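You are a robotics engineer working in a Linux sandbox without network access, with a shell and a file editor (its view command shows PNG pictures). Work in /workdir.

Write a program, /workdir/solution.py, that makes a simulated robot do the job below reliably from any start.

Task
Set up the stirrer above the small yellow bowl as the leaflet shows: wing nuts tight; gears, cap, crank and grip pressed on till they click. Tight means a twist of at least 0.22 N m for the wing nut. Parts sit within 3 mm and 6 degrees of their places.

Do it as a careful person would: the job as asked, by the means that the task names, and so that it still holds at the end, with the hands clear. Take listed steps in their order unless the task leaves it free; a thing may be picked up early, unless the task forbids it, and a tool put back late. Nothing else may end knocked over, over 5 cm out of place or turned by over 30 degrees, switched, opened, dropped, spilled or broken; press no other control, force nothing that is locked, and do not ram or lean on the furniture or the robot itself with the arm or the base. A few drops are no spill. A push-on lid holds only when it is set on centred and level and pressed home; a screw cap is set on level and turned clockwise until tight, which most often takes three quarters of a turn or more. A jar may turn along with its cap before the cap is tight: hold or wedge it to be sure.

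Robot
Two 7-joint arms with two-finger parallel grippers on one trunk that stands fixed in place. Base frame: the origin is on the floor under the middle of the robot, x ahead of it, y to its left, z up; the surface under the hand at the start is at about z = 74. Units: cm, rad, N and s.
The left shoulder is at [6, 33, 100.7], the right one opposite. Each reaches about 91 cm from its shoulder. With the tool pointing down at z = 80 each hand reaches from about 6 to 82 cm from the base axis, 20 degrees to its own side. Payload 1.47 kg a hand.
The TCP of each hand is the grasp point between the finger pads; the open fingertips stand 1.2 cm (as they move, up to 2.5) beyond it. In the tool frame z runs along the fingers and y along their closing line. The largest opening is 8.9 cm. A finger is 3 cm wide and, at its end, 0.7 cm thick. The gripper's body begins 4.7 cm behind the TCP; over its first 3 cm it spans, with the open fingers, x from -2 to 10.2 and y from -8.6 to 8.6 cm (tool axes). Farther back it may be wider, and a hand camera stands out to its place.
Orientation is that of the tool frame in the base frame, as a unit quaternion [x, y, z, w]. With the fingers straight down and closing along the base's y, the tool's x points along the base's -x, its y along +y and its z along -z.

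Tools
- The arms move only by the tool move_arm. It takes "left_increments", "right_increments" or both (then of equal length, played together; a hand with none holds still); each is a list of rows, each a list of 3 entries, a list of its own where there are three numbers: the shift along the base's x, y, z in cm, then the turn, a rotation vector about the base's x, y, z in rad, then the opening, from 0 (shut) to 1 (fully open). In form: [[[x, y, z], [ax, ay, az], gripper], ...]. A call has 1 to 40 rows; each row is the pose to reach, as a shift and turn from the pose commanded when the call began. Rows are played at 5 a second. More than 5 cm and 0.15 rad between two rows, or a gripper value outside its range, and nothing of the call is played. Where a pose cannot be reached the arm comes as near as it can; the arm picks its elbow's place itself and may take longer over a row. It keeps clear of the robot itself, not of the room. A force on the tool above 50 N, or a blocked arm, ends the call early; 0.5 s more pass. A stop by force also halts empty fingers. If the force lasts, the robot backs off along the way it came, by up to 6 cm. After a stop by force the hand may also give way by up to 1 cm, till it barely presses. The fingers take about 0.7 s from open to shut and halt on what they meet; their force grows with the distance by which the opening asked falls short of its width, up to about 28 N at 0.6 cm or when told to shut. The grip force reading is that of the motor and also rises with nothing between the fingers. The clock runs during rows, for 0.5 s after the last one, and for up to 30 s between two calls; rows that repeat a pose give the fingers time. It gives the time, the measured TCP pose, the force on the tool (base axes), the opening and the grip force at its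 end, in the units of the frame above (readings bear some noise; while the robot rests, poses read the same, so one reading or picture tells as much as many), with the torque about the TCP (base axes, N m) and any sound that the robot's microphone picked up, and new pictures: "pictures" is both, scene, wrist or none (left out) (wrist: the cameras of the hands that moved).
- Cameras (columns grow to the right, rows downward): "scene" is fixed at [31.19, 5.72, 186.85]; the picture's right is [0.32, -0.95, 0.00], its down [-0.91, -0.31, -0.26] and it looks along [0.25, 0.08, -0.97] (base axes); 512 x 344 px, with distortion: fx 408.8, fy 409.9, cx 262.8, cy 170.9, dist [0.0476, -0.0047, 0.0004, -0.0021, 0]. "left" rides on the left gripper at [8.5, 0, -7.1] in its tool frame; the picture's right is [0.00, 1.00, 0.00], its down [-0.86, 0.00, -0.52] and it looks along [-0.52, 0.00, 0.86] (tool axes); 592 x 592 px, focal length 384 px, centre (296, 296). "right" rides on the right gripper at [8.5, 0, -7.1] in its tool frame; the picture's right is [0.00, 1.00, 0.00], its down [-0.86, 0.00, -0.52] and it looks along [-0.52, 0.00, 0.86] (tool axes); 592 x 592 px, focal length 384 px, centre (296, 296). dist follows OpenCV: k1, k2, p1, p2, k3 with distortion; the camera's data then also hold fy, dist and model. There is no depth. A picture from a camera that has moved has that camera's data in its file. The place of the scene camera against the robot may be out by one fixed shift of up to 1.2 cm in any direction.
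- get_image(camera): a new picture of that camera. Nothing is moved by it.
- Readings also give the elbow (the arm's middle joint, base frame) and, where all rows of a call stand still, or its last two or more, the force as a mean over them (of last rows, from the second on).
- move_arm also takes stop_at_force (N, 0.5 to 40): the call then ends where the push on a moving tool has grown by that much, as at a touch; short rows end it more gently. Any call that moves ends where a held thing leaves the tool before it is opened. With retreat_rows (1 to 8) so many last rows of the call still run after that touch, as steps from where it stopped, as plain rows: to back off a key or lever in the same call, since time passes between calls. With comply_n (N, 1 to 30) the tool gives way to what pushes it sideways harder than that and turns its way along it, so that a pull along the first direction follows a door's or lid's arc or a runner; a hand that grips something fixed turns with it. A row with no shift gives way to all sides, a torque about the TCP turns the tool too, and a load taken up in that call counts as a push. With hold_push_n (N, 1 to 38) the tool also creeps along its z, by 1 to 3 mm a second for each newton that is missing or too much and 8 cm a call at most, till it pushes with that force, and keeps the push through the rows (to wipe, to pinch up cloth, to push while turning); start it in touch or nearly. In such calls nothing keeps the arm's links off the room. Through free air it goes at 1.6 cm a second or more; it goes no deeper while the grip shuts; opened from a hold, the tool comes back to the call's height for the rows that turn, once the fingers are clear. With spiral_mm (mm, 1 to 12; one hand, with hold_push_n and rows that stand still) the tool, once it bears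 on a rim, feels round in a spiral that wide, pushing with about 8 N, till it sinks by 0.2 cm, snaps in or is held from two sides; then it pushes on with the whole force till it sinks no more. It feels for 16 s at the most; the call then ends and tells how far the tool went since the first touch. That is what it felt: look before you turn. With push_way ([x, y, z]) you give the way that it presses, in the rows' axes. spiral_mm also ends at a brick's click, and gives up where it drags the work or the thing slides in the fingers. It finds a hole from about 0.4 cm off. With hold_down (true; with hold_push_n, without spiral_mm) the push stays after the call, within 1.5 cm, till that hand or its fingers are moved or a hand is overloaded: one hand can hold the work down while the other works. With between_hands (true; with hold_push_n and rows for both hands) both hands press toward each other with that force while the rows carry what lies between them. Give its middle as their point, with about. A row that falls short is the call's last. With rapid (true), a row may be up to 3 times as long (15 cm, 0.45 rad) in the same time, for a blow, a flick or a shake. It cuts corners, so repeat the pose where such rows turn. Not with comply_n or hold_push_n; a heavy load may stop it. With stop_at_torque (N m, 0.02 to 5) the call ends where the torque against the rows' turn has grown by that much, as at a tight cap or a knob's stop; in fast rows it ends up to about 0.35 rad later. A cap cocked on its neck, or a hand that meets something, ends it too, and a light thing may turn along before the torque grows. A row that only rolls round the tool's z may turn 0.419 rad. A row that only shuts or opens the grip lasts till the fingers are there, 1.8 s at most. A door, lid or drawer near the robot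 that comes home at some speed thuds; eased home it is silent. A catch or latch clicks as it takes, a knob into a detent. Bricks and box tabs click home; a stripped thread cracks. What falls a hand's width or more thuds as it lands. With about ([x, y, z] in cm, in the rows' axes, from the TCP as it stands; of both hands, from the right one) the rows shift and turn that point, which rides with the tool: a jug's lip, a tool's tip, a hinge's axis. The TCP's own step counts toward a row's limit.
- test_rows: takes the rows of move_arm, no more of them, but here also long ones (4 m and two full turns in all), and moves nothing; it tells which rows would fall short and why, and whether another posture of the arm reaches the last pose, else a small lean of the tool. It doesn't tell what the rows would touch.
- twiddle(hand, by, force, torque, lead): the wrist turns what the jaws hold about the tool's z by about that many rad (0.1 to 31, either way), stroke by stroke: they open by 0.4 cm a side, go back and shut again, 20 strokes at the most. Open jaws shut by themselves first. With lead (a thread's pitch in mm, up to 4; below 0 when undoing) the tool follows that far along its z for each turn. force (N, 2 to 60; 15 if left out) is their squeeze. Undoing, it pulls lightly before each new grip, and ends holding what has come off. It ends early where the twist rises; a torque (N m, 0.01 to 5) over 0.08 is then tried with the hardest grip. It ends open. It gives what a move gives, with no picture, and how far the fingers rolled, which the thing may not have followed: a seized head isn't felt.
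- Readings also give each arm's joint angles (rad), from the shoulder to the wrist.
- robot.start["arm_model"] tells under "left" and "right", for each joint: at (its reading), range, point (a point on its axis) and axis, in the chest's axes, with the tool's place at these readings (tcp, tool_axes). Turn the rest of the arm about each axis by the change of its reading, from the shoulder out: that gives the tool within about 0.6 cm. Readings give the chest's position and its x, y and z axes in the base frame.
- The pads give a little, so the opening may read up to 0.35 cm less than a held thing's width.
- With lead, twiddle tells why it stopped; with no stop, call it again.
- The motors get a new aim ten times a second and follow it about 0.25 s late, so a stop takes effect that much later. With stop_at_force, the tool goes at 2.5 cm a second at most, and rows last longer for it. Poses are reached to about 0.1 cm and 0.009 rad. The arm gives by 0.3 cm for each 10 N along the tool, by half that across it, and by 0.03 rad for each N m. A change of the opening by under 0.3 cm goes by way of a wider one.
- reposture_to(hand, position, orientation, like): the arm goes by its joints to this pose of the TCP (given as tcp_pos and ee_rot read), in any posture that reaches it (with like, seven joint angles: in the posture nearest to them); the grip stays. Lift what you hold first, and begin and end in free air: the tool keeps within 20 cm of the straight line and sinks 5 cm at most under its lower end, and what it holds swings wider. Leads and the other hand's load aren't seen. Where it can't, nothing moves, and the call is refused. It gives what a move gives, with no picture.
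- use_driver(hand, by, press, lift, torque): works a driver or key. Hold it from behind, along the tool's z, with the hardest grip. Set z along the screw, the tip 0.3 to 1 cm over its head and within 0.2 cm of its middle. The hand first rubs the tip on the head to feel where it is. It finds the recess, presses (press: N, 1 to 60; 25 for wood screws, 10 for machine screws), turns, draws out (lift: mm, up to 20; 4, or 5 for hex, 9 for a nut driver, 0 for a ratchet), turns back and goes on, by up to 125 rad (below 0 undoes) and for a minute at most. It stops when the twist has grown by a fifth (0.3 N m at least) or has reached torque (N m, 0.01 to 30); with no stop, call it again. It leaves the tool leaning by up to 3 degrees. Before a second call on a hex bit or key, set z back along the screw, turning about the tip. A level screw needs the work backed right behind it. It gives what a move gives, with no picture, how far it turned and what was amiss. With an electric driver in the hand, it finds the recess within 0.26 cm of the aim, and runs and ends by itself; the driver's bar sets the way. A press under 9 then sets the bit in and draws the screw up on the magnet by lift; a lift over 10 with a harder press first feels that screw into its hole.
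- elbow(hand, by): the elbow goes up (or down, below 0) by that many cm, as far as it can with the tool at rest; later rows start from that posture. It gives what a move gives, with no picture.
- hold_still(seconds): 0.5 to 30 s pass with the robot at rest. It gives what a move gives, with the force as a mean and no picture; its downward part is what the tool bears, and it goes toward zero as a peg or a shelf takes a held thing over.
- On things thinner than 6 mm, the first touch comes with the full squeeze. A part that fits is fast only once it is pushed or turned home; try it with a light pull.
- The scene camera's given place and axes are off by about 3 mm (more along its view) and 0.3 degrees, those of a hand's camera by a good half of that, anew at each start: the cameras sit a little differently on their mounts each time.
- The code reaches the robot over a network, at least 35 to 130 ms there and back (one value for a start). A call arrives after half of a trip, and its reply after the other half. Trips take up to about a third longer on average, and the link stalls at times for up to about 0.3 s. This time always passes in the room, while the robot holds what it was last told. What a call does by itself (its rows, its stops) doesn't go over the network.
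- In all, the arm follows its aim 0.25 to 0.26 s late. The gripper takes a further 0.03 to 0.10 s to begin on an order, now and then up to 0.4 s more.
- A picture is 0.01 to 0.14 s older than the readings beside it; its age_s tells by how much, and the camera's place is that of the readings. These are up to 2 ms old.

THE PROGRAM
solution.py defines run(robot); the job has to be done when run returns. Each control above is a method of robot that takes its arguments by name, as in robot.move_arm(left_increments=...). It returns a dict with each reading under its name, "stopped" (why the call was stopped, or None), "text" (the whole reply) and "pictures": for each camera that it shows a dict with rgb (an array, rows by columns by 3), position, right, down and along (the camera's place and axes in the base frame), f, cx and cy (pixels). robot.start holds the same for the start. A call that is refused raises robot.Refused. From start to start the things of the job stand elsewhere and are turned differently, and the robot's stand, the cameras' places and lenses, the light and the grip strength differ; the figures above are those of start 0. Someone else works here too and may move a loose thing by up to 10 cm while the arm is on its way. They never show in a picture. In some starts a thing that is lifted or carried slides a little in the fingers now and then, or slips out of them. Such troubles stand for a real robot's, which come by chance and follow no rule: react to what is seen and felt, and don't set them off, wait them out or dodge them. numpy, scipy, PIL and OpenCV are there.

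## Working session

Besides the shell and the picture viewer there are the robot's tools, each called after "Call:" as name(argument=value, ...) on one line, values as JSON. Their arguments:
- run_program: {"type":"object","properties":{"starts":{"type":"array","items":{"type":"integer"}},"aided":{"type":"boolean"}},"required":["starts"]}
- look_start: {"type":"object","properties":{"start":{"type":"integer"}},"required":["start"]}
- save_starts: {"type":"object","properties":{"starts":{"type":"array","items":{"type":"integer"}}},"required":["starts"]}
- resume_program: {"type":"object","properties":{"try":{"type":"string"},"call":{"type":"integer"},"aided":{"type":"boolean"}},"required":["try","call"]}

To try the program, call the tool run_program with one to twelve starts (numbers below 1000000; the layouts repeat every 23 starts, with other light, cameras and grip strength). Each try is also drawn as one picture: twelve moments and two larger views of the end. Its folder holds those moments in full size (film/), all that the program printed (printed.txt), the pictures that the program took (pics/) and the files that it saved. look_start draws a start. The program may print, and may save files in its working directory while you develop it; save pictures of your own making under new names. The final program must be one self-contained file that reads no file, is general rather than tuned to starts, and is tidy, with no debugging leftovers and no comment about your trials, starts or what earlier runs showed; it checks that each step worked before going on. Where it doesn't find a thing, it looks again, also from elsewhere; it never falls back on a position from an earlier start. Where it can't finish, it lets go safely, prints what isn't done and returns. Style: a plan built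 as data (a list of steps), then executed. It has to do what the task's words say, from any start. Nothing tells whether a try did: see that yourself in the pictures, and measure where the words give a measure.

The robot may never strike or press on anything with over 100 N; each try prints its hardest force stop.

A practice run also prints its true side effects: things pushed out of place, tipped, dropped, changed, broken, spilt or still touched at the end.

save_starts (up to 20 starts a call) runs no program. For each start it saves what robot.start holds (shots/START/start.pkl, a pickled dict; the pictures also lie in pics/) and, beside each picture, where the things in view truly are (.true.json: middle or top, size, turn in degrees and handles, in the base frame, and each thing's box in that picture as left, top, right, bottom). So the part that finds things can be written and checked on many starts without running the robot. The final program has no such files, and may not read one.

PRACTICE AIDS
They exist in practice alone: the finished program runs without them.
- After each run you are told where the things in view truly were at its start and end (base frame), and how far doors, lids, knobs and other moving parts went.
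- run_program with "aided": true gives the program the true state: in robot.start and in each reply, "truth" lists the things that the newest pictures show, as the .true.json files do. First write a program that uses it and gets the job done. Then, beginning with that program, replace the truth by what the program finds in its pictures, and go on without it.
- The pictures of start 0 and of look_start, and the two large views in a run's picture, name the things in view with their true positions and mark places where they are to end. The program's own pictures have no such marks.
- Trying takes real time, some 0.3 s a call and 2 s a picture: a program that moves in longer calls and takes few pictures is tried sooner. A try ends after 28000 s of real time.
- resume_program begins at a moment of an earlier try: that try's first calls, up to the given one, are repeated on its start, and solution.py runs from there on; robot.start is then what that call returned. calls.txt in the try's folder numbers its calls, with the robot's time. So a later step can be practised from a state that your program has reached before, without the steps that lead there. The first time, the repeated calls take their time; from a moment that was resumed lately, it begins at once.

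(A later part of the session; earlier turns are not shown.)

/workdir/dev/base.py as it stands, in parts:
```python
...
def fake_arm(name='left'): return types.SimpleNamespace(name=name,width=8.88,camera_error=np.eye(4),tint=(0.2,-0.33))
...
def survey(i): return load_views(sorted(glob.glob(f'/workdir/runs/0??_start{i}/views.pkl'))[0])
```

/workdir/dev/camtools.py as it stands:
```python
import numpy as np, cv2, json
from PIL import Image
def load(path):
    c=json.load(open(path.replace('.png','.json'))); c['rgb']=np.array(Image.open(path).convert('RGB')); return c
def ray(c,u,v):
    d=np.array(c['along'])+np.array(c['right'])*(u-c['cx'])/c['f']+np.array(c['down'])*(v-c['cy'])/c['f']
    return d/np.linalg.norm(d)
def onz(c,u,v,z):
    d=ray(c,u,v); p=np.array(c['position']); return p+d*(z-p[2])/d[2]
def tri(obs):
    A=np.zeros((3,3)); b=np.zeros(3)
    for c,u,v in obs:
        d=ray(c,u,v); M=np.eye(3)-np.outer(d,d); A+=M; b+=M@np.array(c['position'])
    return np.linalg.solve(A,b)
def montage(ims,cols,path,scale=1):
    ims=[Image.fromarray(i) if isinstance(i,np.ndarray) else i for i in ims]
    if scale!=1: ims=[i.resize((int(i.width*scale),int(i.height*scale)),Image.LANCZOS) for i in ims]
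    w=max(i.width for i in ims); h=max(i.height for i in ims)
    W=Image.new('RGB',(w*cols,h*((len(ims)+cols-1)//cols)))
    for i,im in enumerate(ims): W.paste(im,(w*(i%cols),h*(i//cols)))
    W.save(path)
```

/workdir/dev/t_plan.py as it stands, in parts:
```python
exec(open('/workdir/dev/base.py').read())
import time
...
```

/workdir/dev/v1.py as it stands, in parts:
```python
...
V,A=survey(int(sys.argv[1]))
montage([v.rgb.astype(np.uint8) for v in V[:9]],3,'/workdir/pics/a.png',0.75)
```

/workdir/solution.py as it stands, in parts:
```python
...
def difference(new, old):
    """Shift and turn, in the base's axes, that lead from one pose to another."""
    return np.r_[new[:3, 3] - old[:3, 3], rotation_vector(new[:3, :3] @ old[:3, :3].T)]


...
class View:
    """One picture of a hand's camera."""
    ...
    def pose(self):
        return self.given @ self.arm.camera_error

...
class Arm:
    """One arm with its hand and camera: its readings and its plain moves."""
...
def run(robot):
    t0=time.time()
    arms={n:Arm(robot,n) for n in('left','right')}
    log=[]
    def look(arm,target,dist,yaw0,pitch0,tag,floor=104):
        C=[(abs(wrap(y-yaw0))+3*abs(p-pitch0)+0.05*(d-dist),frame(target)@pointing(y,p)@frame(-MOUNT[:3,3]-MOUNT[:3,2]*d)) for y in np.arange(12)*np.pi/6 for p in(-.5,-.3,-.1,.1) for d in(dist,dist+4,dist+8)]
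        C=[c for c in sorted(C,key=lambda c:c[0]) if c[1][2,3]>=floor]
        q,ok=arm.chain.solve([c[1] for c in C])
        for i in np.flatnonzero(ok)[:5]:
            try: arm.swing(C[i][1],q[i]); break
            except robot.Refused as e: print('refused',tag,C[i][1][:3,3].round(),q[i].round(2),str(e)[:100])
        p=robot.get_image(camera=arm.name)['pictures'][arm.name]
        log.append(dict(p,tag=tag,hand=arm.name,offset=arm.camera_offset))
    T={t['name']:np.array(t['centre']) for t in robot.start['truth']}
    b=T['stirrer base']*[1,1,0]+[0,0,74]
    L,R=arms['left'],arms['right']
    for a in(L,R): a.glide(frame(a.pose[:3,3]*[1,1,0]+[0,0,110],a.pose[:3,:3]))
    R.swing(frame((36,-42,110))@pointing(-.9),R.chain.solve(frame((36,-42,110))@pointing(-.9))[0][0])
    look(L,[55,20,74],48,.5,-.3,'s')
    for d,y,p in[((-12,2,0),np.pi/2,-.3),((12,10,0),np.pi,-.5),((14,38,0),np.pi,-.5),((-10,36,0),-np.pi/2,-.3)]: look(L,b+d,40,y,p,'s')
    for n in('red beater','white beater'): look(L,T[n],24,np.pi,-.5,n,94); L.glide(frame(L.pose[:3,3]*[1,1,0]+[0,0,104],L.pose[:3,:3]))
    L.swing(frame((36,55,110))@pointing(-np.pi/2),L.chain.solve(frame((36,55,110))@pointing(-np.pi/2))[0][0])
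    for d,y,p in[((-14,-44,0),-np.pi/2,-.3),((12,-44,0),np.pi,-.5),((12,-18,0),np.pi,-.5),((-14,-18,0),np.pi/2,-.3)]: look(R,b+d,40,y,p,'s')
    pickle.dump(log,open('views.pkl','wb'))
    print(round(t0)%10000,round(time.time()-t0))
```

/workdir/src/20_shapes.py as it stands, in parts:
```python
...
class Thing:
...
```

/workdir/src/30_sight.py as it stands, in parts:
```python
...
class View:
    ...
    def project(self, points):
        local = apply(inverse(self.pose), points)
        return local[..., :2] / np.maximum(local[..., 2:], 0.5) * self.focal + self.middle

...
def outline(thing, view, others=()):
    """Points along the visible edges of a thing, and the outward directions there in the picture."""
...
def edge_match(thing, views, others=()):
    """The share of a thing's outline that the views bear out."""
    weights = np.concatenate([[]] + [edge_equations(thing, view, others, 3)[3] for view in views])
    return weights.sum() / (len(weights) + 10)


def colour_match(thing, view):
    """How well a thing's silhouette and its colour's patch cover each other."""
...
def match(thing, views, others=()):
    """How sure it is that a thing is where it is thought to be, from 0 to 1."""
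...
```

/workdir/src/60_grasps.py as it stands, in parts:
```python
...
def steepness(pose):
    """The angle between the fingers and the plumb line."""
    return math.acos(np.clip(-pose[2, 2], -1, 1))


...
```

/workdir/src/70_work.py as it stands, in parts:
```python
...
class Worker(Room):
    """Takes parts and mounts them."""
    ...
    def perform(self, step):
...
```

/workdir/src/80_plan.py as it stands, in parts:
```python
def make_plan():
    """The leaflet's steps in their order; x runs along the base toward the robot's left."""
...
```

```bash
cd /workdir; cat > dev/x_trace.py <<'E'
import pickle,time,re,traceback
LOG=open('log.txt','w',buffering=1); SHOTS=[]; STATE={'clock':0,'truth':None,'step':''}
def f(v,n=2): return '['+' '.join(f'{x:.{n}f}' for x in np.ravel(v))+']'
def dd(a,b):
    d=difference(a,b); return f(d[:3])+f(np.degrees(d[3:]),1)
def log(*a): print(f"{STATE['clock']:5.0f}",*a,file=LOG)
_note=Arm.note
def note(self,reply):
    _note(self,reply); STATE['clock']=reply['clock']
    if not STATE.get('keys'): STATE['keys']=set(reply)
    extra=[l for l in reply['text'].split('\n') if not re.match(r'(clock|left_|right_|chest)',l) and l.strip()]
    if extra or reply['stopped']: log('      ~',self.name[0],reply['stopped'],'|',' / '.join(extra)[:260])
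Arm.note=note
_vi=View.__init__
def vi(self,picture,arm):
    _vi(self,picture,arm); self.raw=picture
View.__init__=vi
def trace(self,tag,thing,views=None,before=None,route=None,direct=None):
    arm=self.active; s=f'{tag} {thing.shape.name}'
    if route: s+=f' {route.arm.name} direct={direct} cost {route.cost:.2f} steep {steepness(route.pick.pose):.2f} open {route.pick.opening:.1f} at {f(thing.pose[:3,3],1)}'
    if before is not None: s+=' d'+dd(thing.pose,before)
    if views:
        v=views[-1]; s+=f' edge {edge_match(thing,[v],self.things):.2f}'+(f' col {colour_match(thing,v):.2f}' if thing.shape.colour else '')
        if not hasattr(v,'number'):
            v.number=STATE['n']=STATE.get('n',0)+1; cv2.imwrite(f'v{v.number:03d}.png',v.rgb.astype(np.uint8)[...,::-1])
        s+=f' #{v.number}'
        SHOTS.append(dict(tag=tag,step=STATE['step'],n=v.number,shape=thing.shape.name,pose=thing.pose,before=before,cam={k:x for k,x in v.raw.items() if k!='rgb'},hand=v.arm.name,err=v.arm.camera_error,width=v.width,tool=arm.pose,tint=v.arm.tint,things=[(t.shape.name,t.pose) for t in self.things]))
        pickle.dump(SHOTS,open('shots.pkl','wb'))
    elif not route: s+=f' w {arm.width:.2f} F{f(arm.force,1)} T{f(arm.torque)} j7 {arm.joints[6]:.2f}'
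    log('  ',s)
Worker.trace=trace
E
cat > dev/x_1.py <<'E'
def run(robot):
    w=Worker(robot); w.survey(); w.mounted['base']=w.base
    pickle.dump([dict(v.raw,hand=v.arm.name,tag='s',width=v.width) for v in w.views],open('views.pkl','wb'))
    log('survey',len(w.things),[dd(a.camera_error,np.eye(4)) for a in w.arms])
    for step in make_plan():
        STATE['step']=step.name; log(step.name)
        try: w.perform(step)
        except Exception as e:
            log('!!',traceback.format_exc()[-500:]); print(step.name,repr(e))
            if not isinstance(e,Trouble) or step.shape in(PILLAR,CLAMP,SPACER,BRIDGE) or any(a.held for a in w.arms): break
E
cat src/*.py dev/x_trace.py dev/x_1.py > solution.py; (timeout 550 python dev/t_plan.py 4 7 > /tmp/p1.txt 2>&1 &) ; cat /tmp/p0.txt | tail -1
```

```text
0: bowl[l 0.3/0.3 c0.4 3s] pill[l 0.0/0.0 c0.3 6s] pill[r 0.4/0.4 c0.6 3s] rim [l 0.0/0.0 c0.2 4s] rim [r 0.6/0.6 c1.3 2s] spac[l 0.0/0.0 c0.1 2s] spac[l 0.0/0.0 c0.1 1s] brid[r 1.0/1.0 c4.1 4s] wing[r* 0.0/0.0 c0.2 2s][l 0.0/0.0 c0.1 1s] wing!!no way to take a wing nut whit!!no way to take a white beater red [l 0.8/0.6 c1.7 5s] gear[l 0.0/0.0 c0.1 2s] gear[r 0.4/0.4 c0.8 2s] cran[r* 0.2/0.2 c0.3 3s][l 0.4/0.0 c0.3 1s] cap[l 0.0/0.0 c0.1 1s] grip!!no grip in sight 167s
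```

Call:
run_program(starts=[2,3,4,7])

```text
start 2: the program ran to its end; ended at 355 s after 205 calls; force stops 0; side effects: none; picture: runs/010_start2/film.png
truly, at the start (base frame, cm): stirrer base middle [47.8, 17.7, 81.7], turned -97.0 degrees; small folding bowl middle [37.2, 61.1, 78.1], turned 47.0 degrees; stirrer bridge middle [31.9, 20.8, 74.6], turned 94.0 degrees; red beater middle [58.2, 39.0, 83.1], turned 167.0 degrees; long pillar middle [63.7, -8.5, 78.1], turned 84.0 degrees; rim clamp middle [41.7, -21.0, 74.5], turned -132.0 degrees; short spacer middle [45.1, -10.0, 75.1], turned 109.0 degrees; white beater middle [48.1, 39.6, 75.8], turned 94.0 degrees; long pillar middle [37.3, -13.7, 78.1], turned 67.0 degrees; rim clamp middle [49.8, -21.3, 74.5], turned -71.0 degrees; short spacer middle [63.8, 4.8, 75.1], turned -149.0 degrees; wing nut middle [50.3, -3.4, 75.1], turned -108.0 degrees; wing nut middle [31.4, -20.1, 75.1], turned -132.0 degrees; beater gear middle [30.3, -0.9, 75.0], turned -97.0 degrees; beater gear middle [35.2, -32.5, 75.0], turned -12.0 degrees; stirrer crank middle [64.7, -17.2, 75.6], turned -63.0 degrees
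truly, at the end (base frame, cm): stirrer base middle [47.9, 17.8, 81.7], turned -97.0 degrees; small folding bowl middle [47.7, 17.8, 79.5], turned -18.0 degrees; stirrer bridge middle [47.9, 17.7, 86.3], turned 83.0 degrees; red beater middle [58.2, 39.0, 83.1], turned 167.0 degrees; long pillar middle [46.2, 5.0, 79.5], turned 134.0 degrees; rim clamp middle [58.7, 34.8, 74.5], turned -38.0 degrees; white beater middle [48.1, 39.6, 75.8], turned 94.0 degrees; long pillar middle [49.5, 30.5, 79.5], turned -172.0 degrees; rim clamp middle [37.5, 14.5, 74.5], turned 100.0 degrees; short spacer middle [49.5, 30.5, 84.6], turned -121.0 degrees; wing nut middle [49.5, 30.5, 89.7], turned 49.0 degrees; beater gear middle [30.3, -0.9, 75.0], turned -97.0 degrees; beater gear middle [35.2, -32.5, 75.0], turned -12.0 degrees; spindle cap middle [27.7, -26.1, 74.7], turned 19.0 degrees; stirrer crank middle [64.7, -17.2, 75.6], turned -63.0 degrees; crank grip middle [41.1, -2.0, 75.4], turned 10.0 degrees
left wing nut Refused('row 1 steps farther than a row can; nothing moved')

start 3: the program ran to its end; ended at 312 s after 191 calls; force stops 0; side effects: st nut1 is still touched; picture: runs/010_start3/film.png
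truly, at the start (base frame, cm): stirrer base middle [50.0, 20.0, 81.7], turned -90.0 degrees; small folding bowl middle [41.2, 58.4, 78.1], turned -134.0 degrees; stirrer bridge middle [31.1, 24.2, 74.6], turned -87.0 degrees; red beater middle [51.6, 41.0, 75.7], turned -1.0 degrees; long pillar middle [63.5, -14.6, 78.1], turned 56.0 degrees; rim clamp middle [46.9, -27.9, 74.5], turned 123.0 degrees; short spacer middle [62.8, 24.1, 75.1], turned 120.0 degrees; white beater middle [62.6, 50.9, 75.7], turned 16.0 degrees; long pillar middle [45.2, -18.1, 78.1], turned -128.0 degrees; rim clamp middle [64.7, -2.0, 74.5], turned 82.0 degrees; short spacer middle [36.5, -21.9, 75.1], turned 87.0 degrees; wing nut middle [49.0, -12.4, 75.1], turned 43.0 degrees; wing nut middle [43.2, -4.2, 75.1], turned -53.0 degrees; beater gear middle [32.2, -4.9, 75.0], turned -141.0 degrees; beater gear middle [35.0, -14.6, 75.0], turned 42.0 degrees; spindle cap middle [38.2, -30.2, 74.7], turned 51.0 degrees
truly, at the end (base frame, cm): stirrer base middle [50.0, 20.0, 81.7], turned -90.0 degrees; small folding bowl middle [49.8, 20.0, 79.5], turned 167.0 degrees; stirrer bridge middle [50.2, 19.9, 88.7], turned -91.0 degrees; red beater middle [51.6, 40.7, 76.1], turned -8.0 degrees; long pillar middle [50.1, 7.2, 79.5], turned 101.0 degrees; short spacer middle [50.0, 32.8, 85.4], turned 99.0 degrees; white beater middle [62.6, 50.9, 75.7], turned 16.0 degrees; long pillar middle [50.0, 32.8, 80.2], turned 11.0 degrees; rim clamp middle [39.4, 31.3, 74.5], turned -154.0 degrees; wing nut middle [49.0, -12.4, 75.1], turned 43.0 degrees; wing nut middle [43.3, -4.1, 82.0], turned -53.0 degrees; beater gear middle [32.2, -4.9, 75.0], turned -141.0 degrees; beater gear middle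 [35.0, -14.6, 75.0], turned 42.0 degrees; spindle cap middle [38.2, -30.2, 74.7], turned 51.0 degrees; stirrer crank middle [79.1, -10.6, 75.6], turned 7.0 degrees; crank grip middle [49.5, -6.7, 75.4], turned -3.0 degrees
left wing nut Trouble('the place is out of reach')

start 4: the program ran to its end; ended at 281 s after 161 calls; force stops 0; side effects: none; picture: runs/010_start4/film.png
truly, at the start (base frame, cm): stirrer base middle [44.0, 10.5, 81.7], turned -90.0 degrees; small folding bowl middle [35.1, 46.8, 78.1], turned 65.0 degrees; stirrer bridge middle [28.9, 15.9, 74.6], turned -97.0 degrees; red beater middle [63.2, 36.1, 75.8], turned -123.0 degrees; long pillar middle [34.7, -45.7, 78.1], turned 46.0 degrees; rim clamp middle [40.6, -18.9, 74.5], turned -126.0 degrees; short spacer middle [56.8, 7.9, 75.1], turned 133.0 degrees; white beater middle [63.2, 25.2, 75.7], turned -38.0 degrees; long pillar middle [36.0, -30.2, 78.1], turned 77.0 degrees; rim clamp middle [52.6, -39.1, 74.5], turned -51.0 degrees; short spacer middle [46.5, -11.4, 75.1], turned 82.0 degrees; wing nut middle [57.0, -21.6, 75.1], turned 21.0 degrees; beater gear middle [31.3, -14.0, 75.0], turned 100.0 degrees; beater gear middle [31.2, -23.0, 75.0], turned 170.0 degrees; spindle cap middle [67.0, -19.2, 74.7], turned -141.0 degrees; stirrer crank middle [41.8, -27.6, 75.6], turned 138.0 degrees
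truly, at the end (base frame, cm): stirrer base middle [44.0, 10.5, 81.7], turned -90.0 degrees; small folding bowl middle [44.1, 10.7, 79.5], turned 9.0 degrees; stirrer bridge middle [28.9, 15.9, 74.6], turned -97.0 degrees; red beater middle [63.2, 36.1, 75.8], turned -123.0 degrees; long pillar middle [43.9, -2.4, 79.5], turned 142.0 degrees; rim clamp middle [44.1, 22.0, 84.0], turned -91.0 degrees; short spacer middle [44.0, -2.3, 84.6], turned 122.0 degrees; long pillar middle [44.1, 23.2, 79.5], turned -180.0 degrees; rim clamp middle [49.7, -0.4, 75.9], turned -8.0 degrees; short spacer middle [44.1, 23.2, 85.6], turned 64.0 degrees; wing nut middle [28.0, -5.1, 75.1], turned 1.0 degrees; wing nut middle [57.0, -21.6, 75.1], turned 21.0 degrees; beater gear middle [31.3, -14.0, 75.0], turned 100.0 degrees; beater gear middle [31.2, -23.0, 75.0], turned 170.0 degrees; spindle cap middle [67.0, -19.2, 74.7], turned -141.0 degrees; stirrer crank middle [41.8, -27.6, 75.6], turned 138.0 degrees
bridge Trouble('no way to take a bridge')

start 7: the program ran to its end; ended at 385 s after 221 calls; force stops 0; side effects: none; picture: runs/010_start7/film.png
truly, at the start (base frame, cm): stirrer base middle [49.5, 15.7, 81.7], turned -87.0 degrees; small folding bowl middle [39.9, 48.5, 78.1], turned -1.0 degrees; stirrer bridge middle [33.2, 14.3, 74.6], turned -103.0 degrees; red beater middle [59.8, 58.6, 75.7], turned -59.0 degrees; long pillar middle [64.1, 12.1, 78.1], turned 70.0 degrees; rim clamp middle [62.4, 28.3, 74.5], turned -28.0 degrees; short spacer middle [65.5, -13.9, 75.1], turned -37.0 degrees; white beater middle [64.0, 44.4, 75.7], turned 33.0 degrees; long pillar middle [62.1, 0.4, 78.1], turned 85.0 degrees; rim clamp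 middle [33.3, -33.6, 74.5], turned 168.0 degrees; short spacer middle [44.1, -5.3, 75.1], turned 130.0 degrees; wing nut middle [64.7, -4.0, 75.1], turned 1.0 degrees; wing nut middle [44.4, -15.1, 75.1], turned -63.0 degrees; beater gear middle [41.1, -24.0, 75.0], turned 18.0 degrees; beater gear middle [31.9, -19.0, 75.0], turned -4.0 degrees; spindle cap middle [36.0, -12.6, 74.7], turned 120.0 degrees
truly, at the end (base frame, cm): stirrer base middle [49.5, 15.7, 81.7], turned -87.0 degrees; small folding bowl middle [49.3, 15.9, 79.5], turned -43.0 degrees; stirrer bridge middle [49.6, 15.7, 87.1], turned -87.0 degrees; red beater middle [59.8, 58.6, 75.7], turned -59.0 degrees; long pillar middle [48.8, 28.5, 79.5], turned 0.0 degrees; rim clamp middle [50.2, 4.2, 83.7], turned 94.0 degrees; white beater middle [64.0, 44.4, 75.7], turned 33.0 degrees; long pillar middle [50.4, 16.0, 76.8], turned 50.0 degrees; rim clamp middle [48.9, 27.2, 84.0], turned -84.0 degrees; short spacer middle [48.7, 28.5, 85.6], turned 129.0 degrees; wing nut middle [64.7, -4.0, 75.1], turned 1.0 degrees; wing nut middle [50.2, 2.9, 89.5], turned -126.0 degrees; beater gear middle [41.1, -24.0, 75.0], turned 18.0 degrees; beater gear middle [31.9, -19.0, 75.0], turned -4.0 degrees; spindle cap middle [36.0, -12.6, 74.7], turned 120.0 degrees; stirrer crank middle [51.0, -27.3, 75.6], turned 75.0 degrees
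left wing nut Trouble('no way to take a wing nut')
right wing nut Refused('row 1 steps farther than a row can; nothing moved')
```

```bash
cd /workdir; cut -c1-230 runs/010_start2/log.txt; cat /tmp/p1.txt
```

```text
    1       ~ l None | left joints allow a turn about the tool's z of: [0.349, -5.76]
    3       ~ r None | right joints allow a turn about the tool's z of: [5.76, -1.396]
   34 survey 21 ['[0.28 -0.03 -0.14][-0.0 -0.2 0.2]', '[-0.01 -0.01 -0.04][-0.0 0.0 0.0]']
   34 bowl
   34    route bowl left direct=True cost 0.27 steep 0.30 open 3.3 at [37.4 61.2 74.0]
   70    hover bowl d[-0.11 0.04 -0.00][-0.0 -0.2 0.5] edge 0.43 #1
   71       ~ l None | left joints allow a turn about the tool's z of: [3.316, -2.793]
   73       ~ l None | left joints allow a turn about the tool's z of: [3.316, -2.793]
   75       ~ l None | left joints allow a turn about the tool's z of: [3.316, -2.793]
   75    closed bowl w 1.05 F[0.1 0.1 0.1] T[0.11 0.01 0.01] j7 0.24
   76       ~ l None | left joints allow a turn about the tool's z of: [3.316, -2.967]
   76    held bowl d[0.72 0.14 0.17][1.9 -3.9 0.0] edge 0.30 #2
   79       ~ l None | left joints allow a turn about the tool's z of: [3.665, -4.189]
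   84       ~ l None | left joints allow a turn about the tool's z of: [2.967, -2.967]
   84    held bowl d[0.20 -0.27 0.30][-0.4 -0.8 -0.0] edge 0.37 #3
   84    carrier base d[-0.05 0.02 0.04][0.1 -0.1 -0.1] edge 0.56 #3
   86       ~ l None | left joints allow a turn about the tool's z of: [2.967, -2.967]
   86    held bowl d[0.01 -0.12 -0.03][-0.5 -0.0 -0.0] edge 0.31 #4
   86    carrier base d[0.01 -0.02 0.05][-0.0 -0.1 -0.1] edge 0.56 #4
   87       ~ l None | left joints allow a turn about the tool's z of: [2.967, -2.967]
   87    above bowl d[-0.01 -0.03 -0.05][-0.0 0.4 0.1] w 1.05 F[-0.3 -0.2 -2.0] T[-0.10 0.12 -0.02] j7 0.04
   89       ~ l stopped in row 5 (left hand): the force on the tool changed by as much as was asked; the commanded pose now lies on the row's line, as far along as the tool got | left joints allow a turn about the tool's z of: [2.
   89    sunk bowl d[0.10 0.06 1.14][0.1 -0.5 0.2] w 1.05 F[-0.6 0.6 -1.0] T[-0.09 0.08 0.01] j7 0.07
   90       ~ l None | left joints allow a turn about the tool's z of: [2.967, -2.967]
   91       ~ l None | left joints allow a turn about the tool's z of: [2.967, -2.967]
   93       ~ l None | left joints allow a turn about the tool's z of: [2.967, -3.142]
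   93    mounted bowl d[-0.25 0.28 0.05][-0.2 0.3 -1.7] edge 0.43 #5
   93 left pillar
   93    route pillar left direct=True cost 0.13 steep 0.00 open 4.2 at [37.2 -13.6 74.0]
   97       ~ l None | left joints allow a turn about the tool's z of: [3.142, -3.316]
   97    hover pillar d[0.06 0.06 0.00][-0.0 -0.1 3.9] edge 0.88 col 0.88 #6
   99       ~ l None | left joints allow a turn about the tool's z of: [3.491, -3.665]
  101       ~ l None | left joints allow a turn about the tool's z of: [3.491, -3.665]
  102       ~ l None | left joints allow a turn about the tool's z of: [3.491, -3.665]
  102    closed pillar w 2.19 F[-0.0 0.0 0.0] T[-0.02 0.00 0.00] j7 -0.08
  104       ~ l None | left joints allow a turn about the tool's z of: [3.142, -3.316]
  104    held pillar d[-0.02 -0.09 0.05][0.3 -0.3 0.0] edge 0.87 col 0.92 #7
  107       ~ l None | left joints allow a turn about the tool's z of: [2.967, -3.142]
  110    held pillar d[-0.06 0.05 -0.02][0.5 0.1 0.0] edge 0.83 col 0.88 #8
  110    carrier base d[0.02 -0.21 0.00][0.0 0.3 0.1] edge 0.75 #8
  111       ~ l None | left joints allow a turn about the tool's z of: [4.538, -1.571]
  111    held pillar d[0.07 -0.08 -0.03][-0.3 -0.2 -0.0] edge 0.77 col 0.89 #9
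  111    carrier base d[0.00 -0.03 0.00][0.0 0.1 -0.0] edge 0.73 #9
  113       ~ l None | left joints allow a turn about the tool's z of: [4.538, -1.571]
  113    above pillar d[0.00 0.01 0.00][0.3 0.1 -0.2] w 2.10 F[0.5 0.0 -0.4] T[-0.02 -0.01 0.03] j7 1.52
  114       ~ l stopped in row 5 (left hand): the force on the tool changed by as much as was asked; the commanded pose now lies on the row's line, as far along as the tool got | left joints allow a turn about the tool's z of: [4.
  114    sunk pillar d[0.07 0.01 13.94][0.3 -0.0 -0.2] w 2.10 F[-0.6 0.5 0.6] T[0.01 -0.01 0.01] j7 1.52
  126       ~ l None | left joints allow a turn about the tool's z of: [4.538, -1.571] / the left tool went since the first touch: [-0.12, 0.31, -7.98]
  126    spiral pillar d[0.13 0.14 5.96][-0.9 -0.8 0.4] w 2.02 F[0.1 -0.1 2.3] T[-0.01 0.03 -0.01] j7 1.50
  130       ~ l None | left joints allow a turn about the tool's z of: [4.538, -1.571]
  130    sunk pillar d[0.13 0.14 0.98][-1.0 -0.8 0.4] w 2.02 F[-0.2 -0.6 -0.7] T[0.00 0.05 0.00] j7 1.49
  131       ~ l None | left joints allow a turn about the tool's z of: [4.538, -1.571]
  133       ~ l None | left joints allow a turn about the tool's z of: [4.538, -1.571]
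  134       ~ l None | left joints allow a turn about the tool's z of: [4.538, -1.571]
  134    mounted pillar d[0.02 0.23 -0.01][-0.1 -0.0 -0.1] edge 0.68 col 0.77 #10
  134 right pillar
  134    route pillar right direct=True cost 0.13 steep 0.00 open 4.2 at [63.7 -8.5 74.0]
  141    hover pillar d[-0.06 0.02 0.00][-0.0 -0.0 5.8] edge 0.82 col 0.86 #11
  144       ~ r None | right joints allow a turn about the tool's z of: [3.316, -3.316]
  146       ~ r None | right joints allow a turn about the tool's z of: [3.491, -3.316]
  147       ~ r None | right joints allow a turn about the tool's z of: [3.491, -3.316]
  147    closed pillar w 2.13 F[-0.0 -0.1 0.2] T[-0.01 0.00 -0.04] j7 -0.02
  149       ~ r None | right joints allow a turn about the tool's z of: [3.316, -3.316]
  149    held pillar d[0.07 0.01 0.06][-0.7 0.0 -0.0] edge 0.87 col 0.93 #12
  151       ~ r None | right joints allow a turn about the tool's z of: [3.316, -3.316]
  153    held pillar d[-0.01 -0.02 0.05][0.1 0.0 -0.0] edge 0.88 col 0.91 #13
  153    carrier base d[-0.12 0.16 0.00][-0.2 -0.1 0.1] edge 0.73 #13
  155       ~ r None | right joints allow a turn about the tool's z of: [3.491, -2.618]
  155    held pillar d[0.01 0.05 -0.04][-0.1 -0.0 -0.0] edge 0.88 col 0.92 #14
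  155    carrier base d[-0.01 -0.00 -0.00][-0.1 -0.1 0.1] edge 0.75 #14
  157       ~ r None | right joints allow a turn about the tool's z of: [3.491, -2.618]
  157    above pillar d[-0.03 0.02 -0.05][-0.0 0.1 -0.3] w 2.13 F[0.9 -1.6 0.0] T[-0.01 0.01 0.00] j7 -0.42
  164       ~ r None | right joints allow a turn about the tool's z of: [4.014, -2.793]
  164    sunk pillar d[-0.04 0.06 1.01][-0.0 0.1 0.2] w 2.13 F[1.4 1.6 0.1] T[0.03 -0.02 -0.03] j7 -0.42
  166       ~ r None | right joints allow a turn about the tool's z of: [4.014, -2.793]
  167       ~ r None | right joints allow a turn about the tool's z of: [3.665, -2.793]
  169       ~ r None | right joints allow a turn about the tool's z of: [3.491, -2.618]
  169    mounted pillar d[-0.04 -0.03 0.02][0.1 -0.1 1.9] edge 0.75 col 0.90 #15
  169 left rim clamp
  169    route rim clamp left direct=True cost 0.24 steep 0.00 open 4.6 at [42.5 -20.0 74.0]
  178       ~ l None | left joints allow a turn about the tool's z of: [5.236, -1.396]
  178    hover rim clamp d[0.22 0.00 -0.00][0.0 -0.0 -0.3] edge 0.85 col 0.91 #16
  179       ~ l None | left joints allow a turn about the tool's z of: [5.236, -1.571]
  182       ~ l None | left joints allow a turn about the tool's z of: [5.411, -1.571]
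  183       ~ l None | left joints allow a turn about the tool's z of: [5.411, -1.571]
  183    closed rim clamp w 2.59 F[-0.1 -0.1 0.1] T[0.01 0.06 0.00] j7 1.83
  185       ~ l None | left joints allow a turn about the tool's z of: [5.236, -1.396]
  185    held rim clamp d[0.08 -0.08 0.02][0.7 -0.3 -0.6] edge 0.73 col 0.94 #17
  187    held rim clamp d[0.02 -0.06 -0.09][1.0 -0.1 0.3] edge 0.79 col 0.95 #18
  187    carrier base d[0.19 -0.21 0.01][0.1 -0.2 0.1] edge 0.54 #18
  188       ~ l None | left joints allow a turn about the tool's z of: [4.538, -1.571]
  188    held rim clamp d[-0.05 0.01 -0.01][-0.1 -0.0 0.1] edge 0.74 col 0.97 #19
  188    carrier base d[-0.05 -0.01 0.01][0.1 0.5 -0.3] edge 0.56 #19
  190       ~ l None | left joints allow a turn about the tool's z of: [4.538, -1.571]
  190    above rim clamp d[0.06 -0.03 -0.07][-0.4 0.0 0.0] w 2.59 F[0.2 1.2 -0.2] T[-0.02 -0.04 0.00] j7 1.49
  192       ~ l stopped in row 5 (left hand): the force on the tool changed by as much as was asked; the commanded pose now lies on the row's line, as far along as the tool got | left joints allow a turn about the tool's z of: [4.
  192    sunk rim clamp d[0.06 -0.03 5.75][-0.4 0.0 0.0] w 2.59 F[-1.2 -0.1 0.0] T[0.00 -0.01 0.02] j7 1.49
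  193       ~ l None | left joints allow a turn about the tool's z of: [4.538, -1.571]
  194       ~ l None | left joints allow a turn about the tool's z of: [4.538, -1.571]
  195       ~ l None | left joints allow a turn about the tool's z of: [4.538, -1.571]
  195    mounted rim clamp d[-0.09 -0.11 0.00][0.0 -0.0 1.8] edge 0.06 col 0.00 #20
  195 right rim clamp
  195    route rim clamp right direct=True cost 0.28 steep 0.00 open 4.6 at [50.2 -22.6 74.0]
  203       ~ r None | right joints allow a turn about the tool's z of: [1.571, -4.538]
  203    hover rim clamp d[0.03 0.00 -0.00][-0.0 -0.0 0.3] edge 0.59 col 0.90 #21
  204       ~ r None | right joints allow a turn about the tool's z of: [1.745, -5.236]
  207       ~ r None | right joints allow a turn about the tool's z of: [2.269, -5.236]
  208       ~ r None | right joints allow a turn about the tool's z of: [2.269, -5.236]
  208    closed rim clamp w 2.60 F[0.0 0.1 0.0] T[-0.01 0.03 0.00] j7 1.48
  210       ~ r None | right joints allow a turn about the tool's z of: [1.571, -4.538]
  210    held rim clamp d[0.03 -0.00 0.03][-0.3 -0.0 -0.0] edge 0.56 col 0.95 #22
  212       ~ r None | right joints allow a turn about the tool's z of: [1.571, -4.538]
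  215    held rim clamp d[0.02 -0.09 -0.15][4.5 -0.6 0.4] edge 0.36 col 0.91 #23
  215    carrier base d[-0.14 0.02 0.00][-0.2 -0.0 0.1] edge 0.72 #23
  217       ~ r None | right joints allow a turn about the tool's z of: [0.524, -6.109]
  217    held rim clamp d[-0.03 0.01 -0.14][1.9 -0.2 -0.2] edge 0.42 col 0.90 #24
  217    carrier base d[0.00 -0.00 0.01][-0.0 -0.1 0.0] edge 0.68 #24
  218       ~ r None | right joints allow a turn about the tool's z of: [0.524, -6.109]
  218    above rim clamp d[0.04 0.05 -0.01][-0.0 -0.1 -0.3] w 2.60 F[0.0 -0.3 0.5] T[0.01 -0.02 0.01] j7 2.53
  220       ~ r stopped in row 5 (right hand): the force on the tool changed by as much as was asked; the commanded pose now lies on the row's line, as far along as the tool got | right joints allow a turn about the tool's z of: [
  220    sunk rim clamp d[-0.02 0.03 5.63][-0.0 -0.1 -0.3] w 2.60 F[0.5 0.2 0.5] T[-0.01 0.03 0.02] j7 2.53
  221       ~ r None | right joints allow a turn about the tool's z of: [0.524, -6.109]
  222       ~ r None | right joints allow a turn about the tool's z of: [0.524, -6.109]
  224       ~ r None | right joints allow a turn about the tool's z of: [0.524, -5.76]
  224    mounted rim clamp d[0.02 0.08 0.03][0.1 0.0 1.3] edge 0.13 col 0.00 #25
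  224 left spacer
  224    route spacer left direct=True cost 0.10 steep 0.00 open 4.2 at [63.8 4.9 74.0]
  232       ~ l None | left joints allow a turn about the tool's z of: [3.142, -3.491]
  232    hover spacer d[-0.02 0.03 0.00][-0.0 -0.0 4.2] edge 0.84 col 0.81 #26
  234       ~ l None | left joints allow a turn about the tool's z of: [3.142, -3.665]
  236       ~ l None | left joints allow a turn about the tool's z of: [3.316, -3.665]
  237       ~ l None | left joints allow a turn about the tool's z of: [3.316, -3.665]
  237    closed spacer w 2.06 F[-0.0 0.2 -0.1] T[0.00 -0.03 0.00] j7 -0.18
  239       ~ l None | left joints allow a turn about the tool's z of: [3.142, -3.665]
  239    held spacer d[-0.04 -0.09 0.15][0.1 -0.6 0.0] edge 0.78 col 0.93 #27
  241    held spacer d[-0.00 -0.06 0.27][-0.2 -0.7 -0.0] edge 0.75 col 0.90 #28
  241    carrier base d[0.06 0.17 -0.02][-0.0 0.3 0.0] edge 0.61 #28
  243       ~ l None | left joints allow a turn about the tool's z of: [2.967, -3.142]
  243    held spacer d[0.01 0.01 0.00][-0.4 -0.0 0.0] edge 0.69 col 0.91 #29
  243    carrier base d[-0.05 0.01 -0.00][0.0 -0.0 0.1] edge 0.74 #29
  244       ~ l None | left joints allow a turn about the tool's z of: [2.967, -3.142]
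  244    above spacer d[0.09 -0.09 0.03][0.0 -0.0 0.2] w 2.06 F[0.4 0.1 0.2] T[0.00 -0.03 -0.01] j7 -0.06
  248       ~ l stopped in row 15 (left hand): the force on the tool changed by as much as was asked; the commanded pose now lies on the row's line, as far along as the tool got | left joints allow a turn about the tool's z of: [2
  248    sunk spacer d[0.00 0.01 0.15][0.0 -0.0 0.2] w 2.06 F[1.1 -0.4 -0.2] T[-0.01 -0.05 0.00] j7 -0.06
  249       ~ l None | left joints allow a turn about the tool's z of: [2.967, -3.142]
  251       ~ l None | left joints allow a turn about the tool's z of: [2.967, -2.967]
  252       ~ l None | left joints allow a turn about the tool's z of: [2.967, -3.142]
  252    mounted spacer d[0.12 0.06 -0.00][-0.0 0.0 0.6] edge 0.35 col 0.64 #30
  252 right spacer
  252    route spacer left direct=True cost 0.05 steep 0.00 open 4.2 at [45.0 -10.0 74.0]
  256       ~ l None | left joints allow a turn about the tool's z of: [3.665, -3.491]
  257       ~ l None | left joints allow a turn about the tool's z of: [3.665, -3.491]
  257    hover spacer d[0.05 0.02 0.00][-0.0 -0.0 4.9] edge 0.84 col 0.83 #31
  259       ~ l None | left joints allow a turn about the tool's z of: [3.665, -3.491]
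  261       ~ l None | left joints allow a turn about the tool's z of: [3.665, -3.491]
  262       ~ l None | left joints allow a turn about the tool's z of: [3.665, -3.491]
  262    closed spacer w 2.09 F[-0.2 -0.1 0.0] T[-0.01 0.00 -0.01] j7 0.08
  264       ~ l None | left joints allow a turn about the tool's z of: [3.665, -3.491]
  264    held spacer d[-0.04 -0.08 0.07][0.1 -0.2 0.0] edge 0.86 col 0.86 #32
  266       ~ l None | left joints allow a turn about the tool's z of: [3.316, -3.142]
  268    held spacer d[-0.02 -0.01 0.00][0.0 0.0 0.0] edge 0.80 col 0.95 #33
  268    carrier base d[0.21 0.05 -0.01][0.3 0.0 -1.0] edge 0.63 #33
  270       ~ l None | left joints allow a turn about the tool's z of: [2.967, -3.142]
  270    held spacer d[0.01 0.00 -0.02][-0.0 0.0 0.0] edge 0.86 col 0.93 #34
  270    carrier base d[0.01 0.01 -0.01][0.2 0.0 -0.0] edge 0.53 #34
  272       ~ l None | left joints allow a turn about the tool's z of: [2.967, -3.142]
  272    above spacer d[-0.01 0.03 -0.00][0.1 0.1 -0.2] w 2.09 F[-0.4 -0.7 -0.2] T[-0.01 0.01 0.01] j7 -0.06
  274       ~ l stopped in row 7 (left hand): the force on the tool changed by as much as was asked; the commanded pose now lies on the row's line, as far along as the tool got | left joints allow a turn about the tool's z of: [2.
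  274    sunk spacer d[0.02 -0.12 3.63][0.1 0.1 -0.2] w 2.09 F[0.1 1.5 -0.2] T[0.02 0.06 0.03] j7 -0.06
  275       ~ l None | left joints allow a turn about the tool's z of: [2.967, -3.142]
  276       ~ l None | left joints allow a turn about the tool's z of: [2.967, -3.142]
  277       ~ l None | left joints allow a turn about the tool's z of: [2.967, -3.142]
  277    mounted spacer d[0.22 -0.13 -0.09][0.0 -0.1 -1.1] edge 0.52 col 0.69 #35
  277 bridge
  277    route bridge left direct=True cost 2.12 steep 0.60 open 6.0 at [31.9 21.0 74.0]
  283       ~ l None | left joints allow a turn about the tool's z of: [2.094, -5.411]
  284       ~ l None | left joints allow a turn about the tool's z of: [2.094, -5.411]
  284    hover bridge d[-0.08 -0.08 0.01][0.1 0.0 0.0] edge 0.89 #36
  286       ~ l None | left joints allow a turn about the tool's z of: [0.698, -5.411]
  288       ~ l None | left joints allow a turn about the tool's z of: [0.524, -5.585]
  290       ~ l None | left joints allow a turn about the tool's z of: [0.524, -5.585]
  290    closed bridge w 5.21 F[0.0 -0.1 0.3] T[-0.24 0.07 -0.05] j7 -2.52
  292       ~ l None | left joints allow a turn about the tool's z of: [2.269, -5.411]
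  292    held bridge d[-0.11 0.00 0.05][-0.1 -0.2 -0.2] edge 0.84 #37
  294       ~ l None | left joints allow a turn about the tool's z of: [2.618, -5.236]
  296    held bridge d[0.02 0.00 -0.01][0.1 -0.2 0.1] edge 0.77 #38
  296    carrier base d[-0.13 0.02 0.01][-0.1 -0.0 0.9] edge 0.62 #38
  298       ~ l None | left joints allow a turn about the tool's z of: [1.047, -5.061]
  298    held bridge d[-0.06 -0.04 -0.02][0.0 -0.2 -0.0] edge 0.72 #39
  298    carrier base d[-0.01 -0.00 0.01][-0.1 -0.0 -0.1] edge 0.53 #39
  299       ~ l None | left joints allow a turn about the tool's z of: [1.047, -5.061]
  299    above bridge d[-0.02 0.04 -0.01][-0.1 0.2 0.3] w 5.21 F[-0.9 0.7 -1.7] T[0.03 0.00 -0.02] j7 -2.00
  301       ~ l stopped in row 4 (left hand): the force on the tool changed by as much as was asked; the commanded pose now lies on the row's line, as far along as the tool got | left joints allow a turn about the tool's z of: [1.
  301    sunk bridge d[0.11 0.09 2.68][-0.1 0.2 0.3] w 5.21 F[-0.7 0.8 -1.0] T[0.03 -0.02 0.09] j7 -2.01
  306       ~ l stopped in row 3 (left hand): it sank and bears again, or is held from two sides; the commanded pose is now the measured one | left joints allow a turn about the tool's z of: [0.873, -5.061] / the left tool went si
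  306    spiral bridge d[-0.15 -0.05 1.26][0.4 -0.6 0.2] w 5.21 F[-0.4 0.4 4.3] T[-0.01 0.02 0.04] j7 -2.03
  307       ~ l stopped in row 3 (left hand): the force on the tool changed by as much as was asked; the commanded pose now lies on the row's line, as far along as the tool got | left joints allow a turn about the tool's z of: [0.
  307    sunk bridge d[-0.12 -0.04 1.26][0.4 -0.7 0.0] w 5.21 F[0.1 0.8 0.1] T[-0.01 0.02 0.01] j7 -2.04
  309       ~ l None | left joints allow a turn about the tool's z of: [0.873, -5.061]
  310       ~ l None | left joints allow a turn about the tool's z of: [1.047, -5.061]
  311       ~ l None | left joints allow a turn about the tool's z of: [1.047, -4.887]
  311    mounted bridge d[-0.01 -0.05 0.52][-3.1 0.2 -0.3] edge 0.36 #40
  311 left wing nut
  311    route wing nut left direct=True cost 0.14 steep 0.00 open 3.8 at [31.3 -20.1 74.0]
  315       ~ l None | left joints allow a turn about the tool's z of: [2.443, -4.712]
  315    hover wing nut d[0.06 0.19 0.00][-0.0 -0.0 0.7] edge 0.67 col 0.66 #41
  317       ~ l None | left joints allow a turn about the tool's z of: [2.443, -4.712]
  319       ~ l None | left joints allow a turn about the tool's z of: [2.443, -4.712]
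  320       ~ l None | left joints allow a turn about the tool's z of: [2.443, -4.712]
  320    closed wing nut w 1.82 F[-0.0 -0.0 0.2] T[0.02 -0.01 0.02] j7 -1.14
  322       ~ l None | left joints allow a turn about the tool's z of: [2.443, -4.712]
  322    held wing nut d[-0.11 0.08 0.04][-0.9 0.8 -0.2] edge 0.70 col 0.53 #42
  325       ~ l None | left joints allow a turn about the tool's z of: [1.92, -4.712]
  327    held wing nut d[0.04 -0.02 0.00][0.2 -0.1 -5.2] edge 0.67 col 0.60 #43
  327    carrier base d[-0.09 -0.09 -0.01][-0.3 0.4 0.2] edge 0.55 #43
  328       ~ l None | left joints allow a turn about the tool's z of: [2.967, -2.967]
  328    held wing nut d[-0.00 0.04 0.05][0.1 0.1 -0.6] edge 0.61 col 0.63 #44
  328    carrier base d[0.01 -0.01 -0.00][0.0 0.0 0.1] edge 0.61 #44
  330       ~ l None | left joints allow a turn about the tool's z of: [2.967, -2.967]
  330    above wing nut d[0.00 -0.02 0.06][0.5 0.1 -0.0] w 1.82 F[0.1 -0.4 -0.9] T[0.01 0.00 0.00] j7 0.05
  332       ~ l stopped in row 5 (left hand): the force on the tool changed by as much as was asked; the commanded pose now lies on the row's line, as far along as the tool got | left joints allow a turn about the tool's z of: [2.
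  332    sunk wing nut d[-0.02 0.08 1.39][-0.3 0.3 -0.0] w 1.82 F[-0.9 0.4 0.1] T[-0.01 0.00 -0.03] j7 0.04
  337       ~ l stopped in row 3 (left hand): it sank and bears again, or is held from two sides; the commanded pose is now the measured one | left joints allow a turn about the tool's z of: [2.967, -2.967] / the left tool went si
  337    spiral wing nut d[-0.12 0.04 0.84][-0.7 0.1 0.1] w 1.76 F[-1.6 -0.6 7.0] T[0.00 -0.03 -0.02] j7 0.03
  343       ~ l None | left joints allow a turn about the tool's z of: [1.047, -4.887]
  343    stroke wing nut d[-0.13 0.29 0.81][-0.1 0.8 -116.1] w 1.76 F[-1.3 3.0 3.0] T[0.11 0.06 0.03] j7 -1.93
  344       ~ l None | left joints allow a turn about the tool's z of: [1.047, -4.887]
  347       ~ l None | left joints allow a turn about the tool's z of: [4.189, -1.92]
  348       ~ l None | left joints allow a turn about the tool's z of: [4.189, -1.92]
  353       ~ l None | left joints allow a turn about the tool's z of: [1.047, -4.887]
  353    stroke wing nut d[0.15 0.03 0.72][-0.8 -0.5 64.4] w 1.78 F[3.3 -2.5 2.9] T[-0.08 -0.03 0.06] j7 -1.93
  355       ~ l None | left joints allow a turn about the tool's z of: [1.047, -4.887]
  355 !! ^^^^^^^^^^^^^^^^^^^^^^^^^^^^^^^^^^^^^^^^^^
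  File "solution.py", line 706, in play
    self.note(self.robot.move_arm(**{self.name + "_increments": rows}, **options))
              ~~~~~~~~~~~~~~~~~~~^^^^^^^^^^^^^^^^^^^^^^^^^^^^^^^^^^^^^^^^^^^^^^^^
           ~~~~~~~~~~~~^^
Refused: row 1 steps farther than a row can; nothing moved

4: bowl[l 0.3/0.3 c0.4 2s] pill[l 0.2/0.2 c0.3 3s] pill[r 0.0/0.0 c0.1 1s] rim [l 0.0/0.0 c0.3 1s] rim [r 0.0/0.0 c0.3 1s] spac[l 0.0/0.0 c0.1 2s] spac[l 0.2/0.2 c0.3 1s] brid!!no way to take a bridge wing[l 0.0/0.0 c0.1 1s] wing[r 0.0/0.0 c0.2 1s] whit[l 0.9/0.6 c1.8 4s] red !!no way to take a red beater gear[l 0.0/0.0 c0.1 1s] gear[l 0.0/0.0 c0.0 1s] cran[l 0.4/0.0 c0.3 1s] cap[r 0.0/0.0 c0.2 1s] grip[r 0.0/0.0 c0.1 2s] 116s
7: bowl[l 0.3/0.3 c0.4 2s] pill[l 0.0/0.0 c0.1 4s] pill[l 0.0/0.0 c0.1 2s] rim [l 0.2/0.2 c0.3 3s] rim [l 0.0/0.0 c0.2 2s] spac[l 0.0/0.0 c0.1 6s] spac[r 0.0/0.0 c0.1 2s] brid[r 0.6/0.6 c1.4 16s] wing[l 0.0/0.0 c0.1 4s] wing[l 0.0/0.0 c0.3 2s] whit[l 0.3/1.5 c5.1 12s] red [l 1.0/0.6 c2.1 21s] gear[l 0.0/0.0 c0.1 4s] gear[l 0.0/0.0 c0.0 3s] cran[r 0.4/0.0 c0.4 3s] cap[l 0.0/0.0 c0.1 5s] grip[l 0.0/0.0 c0.0 3s] 96s
```

```bash
cd /workdir; cat >> dev/base.py <<'E'
SH={s.name:s for s in (BASE,RACK,STRIP,LEAFLET,BOWL,BRIDGE)+LOOSE}
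def shots(run):
    S=pickle.load(open(f'/workdir/runs/{run}/shots.pkl','rb')); arms={}; V={}
    for s in S:
        a=arms.setdefault(s['hand'],fake_arm(s['hand'])); a.width=s['width']; a.camera_error=s['err']; a.tint=s['tint']
        if s['n'] not in V: V[s['n']]=View(dict(s['cam'],rgb=cv2.imread(f'/workdir/runs/{run}/v{s["n"]:03d}.png')[...,::-1]),a)
        s['view']=V[s['n']]; s['thing']=Thing(SH[s['shape']],s['pose'])
    return S,arms
E
cat > dev/show.py <<'E'
"""show.py run scale crop n n n ... : pictures with the fitted outlines"""
exec(open('/workdir/dev/base.py').read())
S,_=shots(sys.argv[1]); sc=float(sys.argv[2]); crop=int(sys.argv[3]); ims=[]
for n in map(int,sys.argv[4:]):
    ss=[s for s in S if s['n']==n]; v=ss[0]['view']; v.arm.camera_error=ss[0]['err']
    im=cv2.resize(v.rgb.astype(np.uint8),None,fx=sc,fy=sc,interpolation=cv2.INTER_CUBIC)
    for s,c in zip(ss,[(0,255,0),(255,0,255),(0,255,255),(255,0,0)]*3):
        for u,w in (v.project(outline(s['thing'],v,[x['thing'] for x in ss if x['shape']!=s['shape']])[0])+.5)*sc-.5: im[int(round(w)),int(round(u))]=c
    if crop:
        c=(v.project(ss[0]['thing'].heart)*sc).astype(int).clip(crop//2,int(592*sc)-crop//2); im=im[c[1]-crop//2:c[1]+crop//2,c[0]-crop//2:c[0]+crop//2].copy()
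    cv2.putText(im,f'{n} {ss[0]["tag"]} {ss[0]["shape"]}',(4,14),0,.5,(255,255,0)); ims.append(im)
montage(ims,max(1,min(len(ims),1600//ims[0].shape[1])),'/workdir/pics/a.png',1)
E
python dev/show.py 010_start2 2 520 4 9 19 24 29 34 39 44 17
```

```text
(no output)
```

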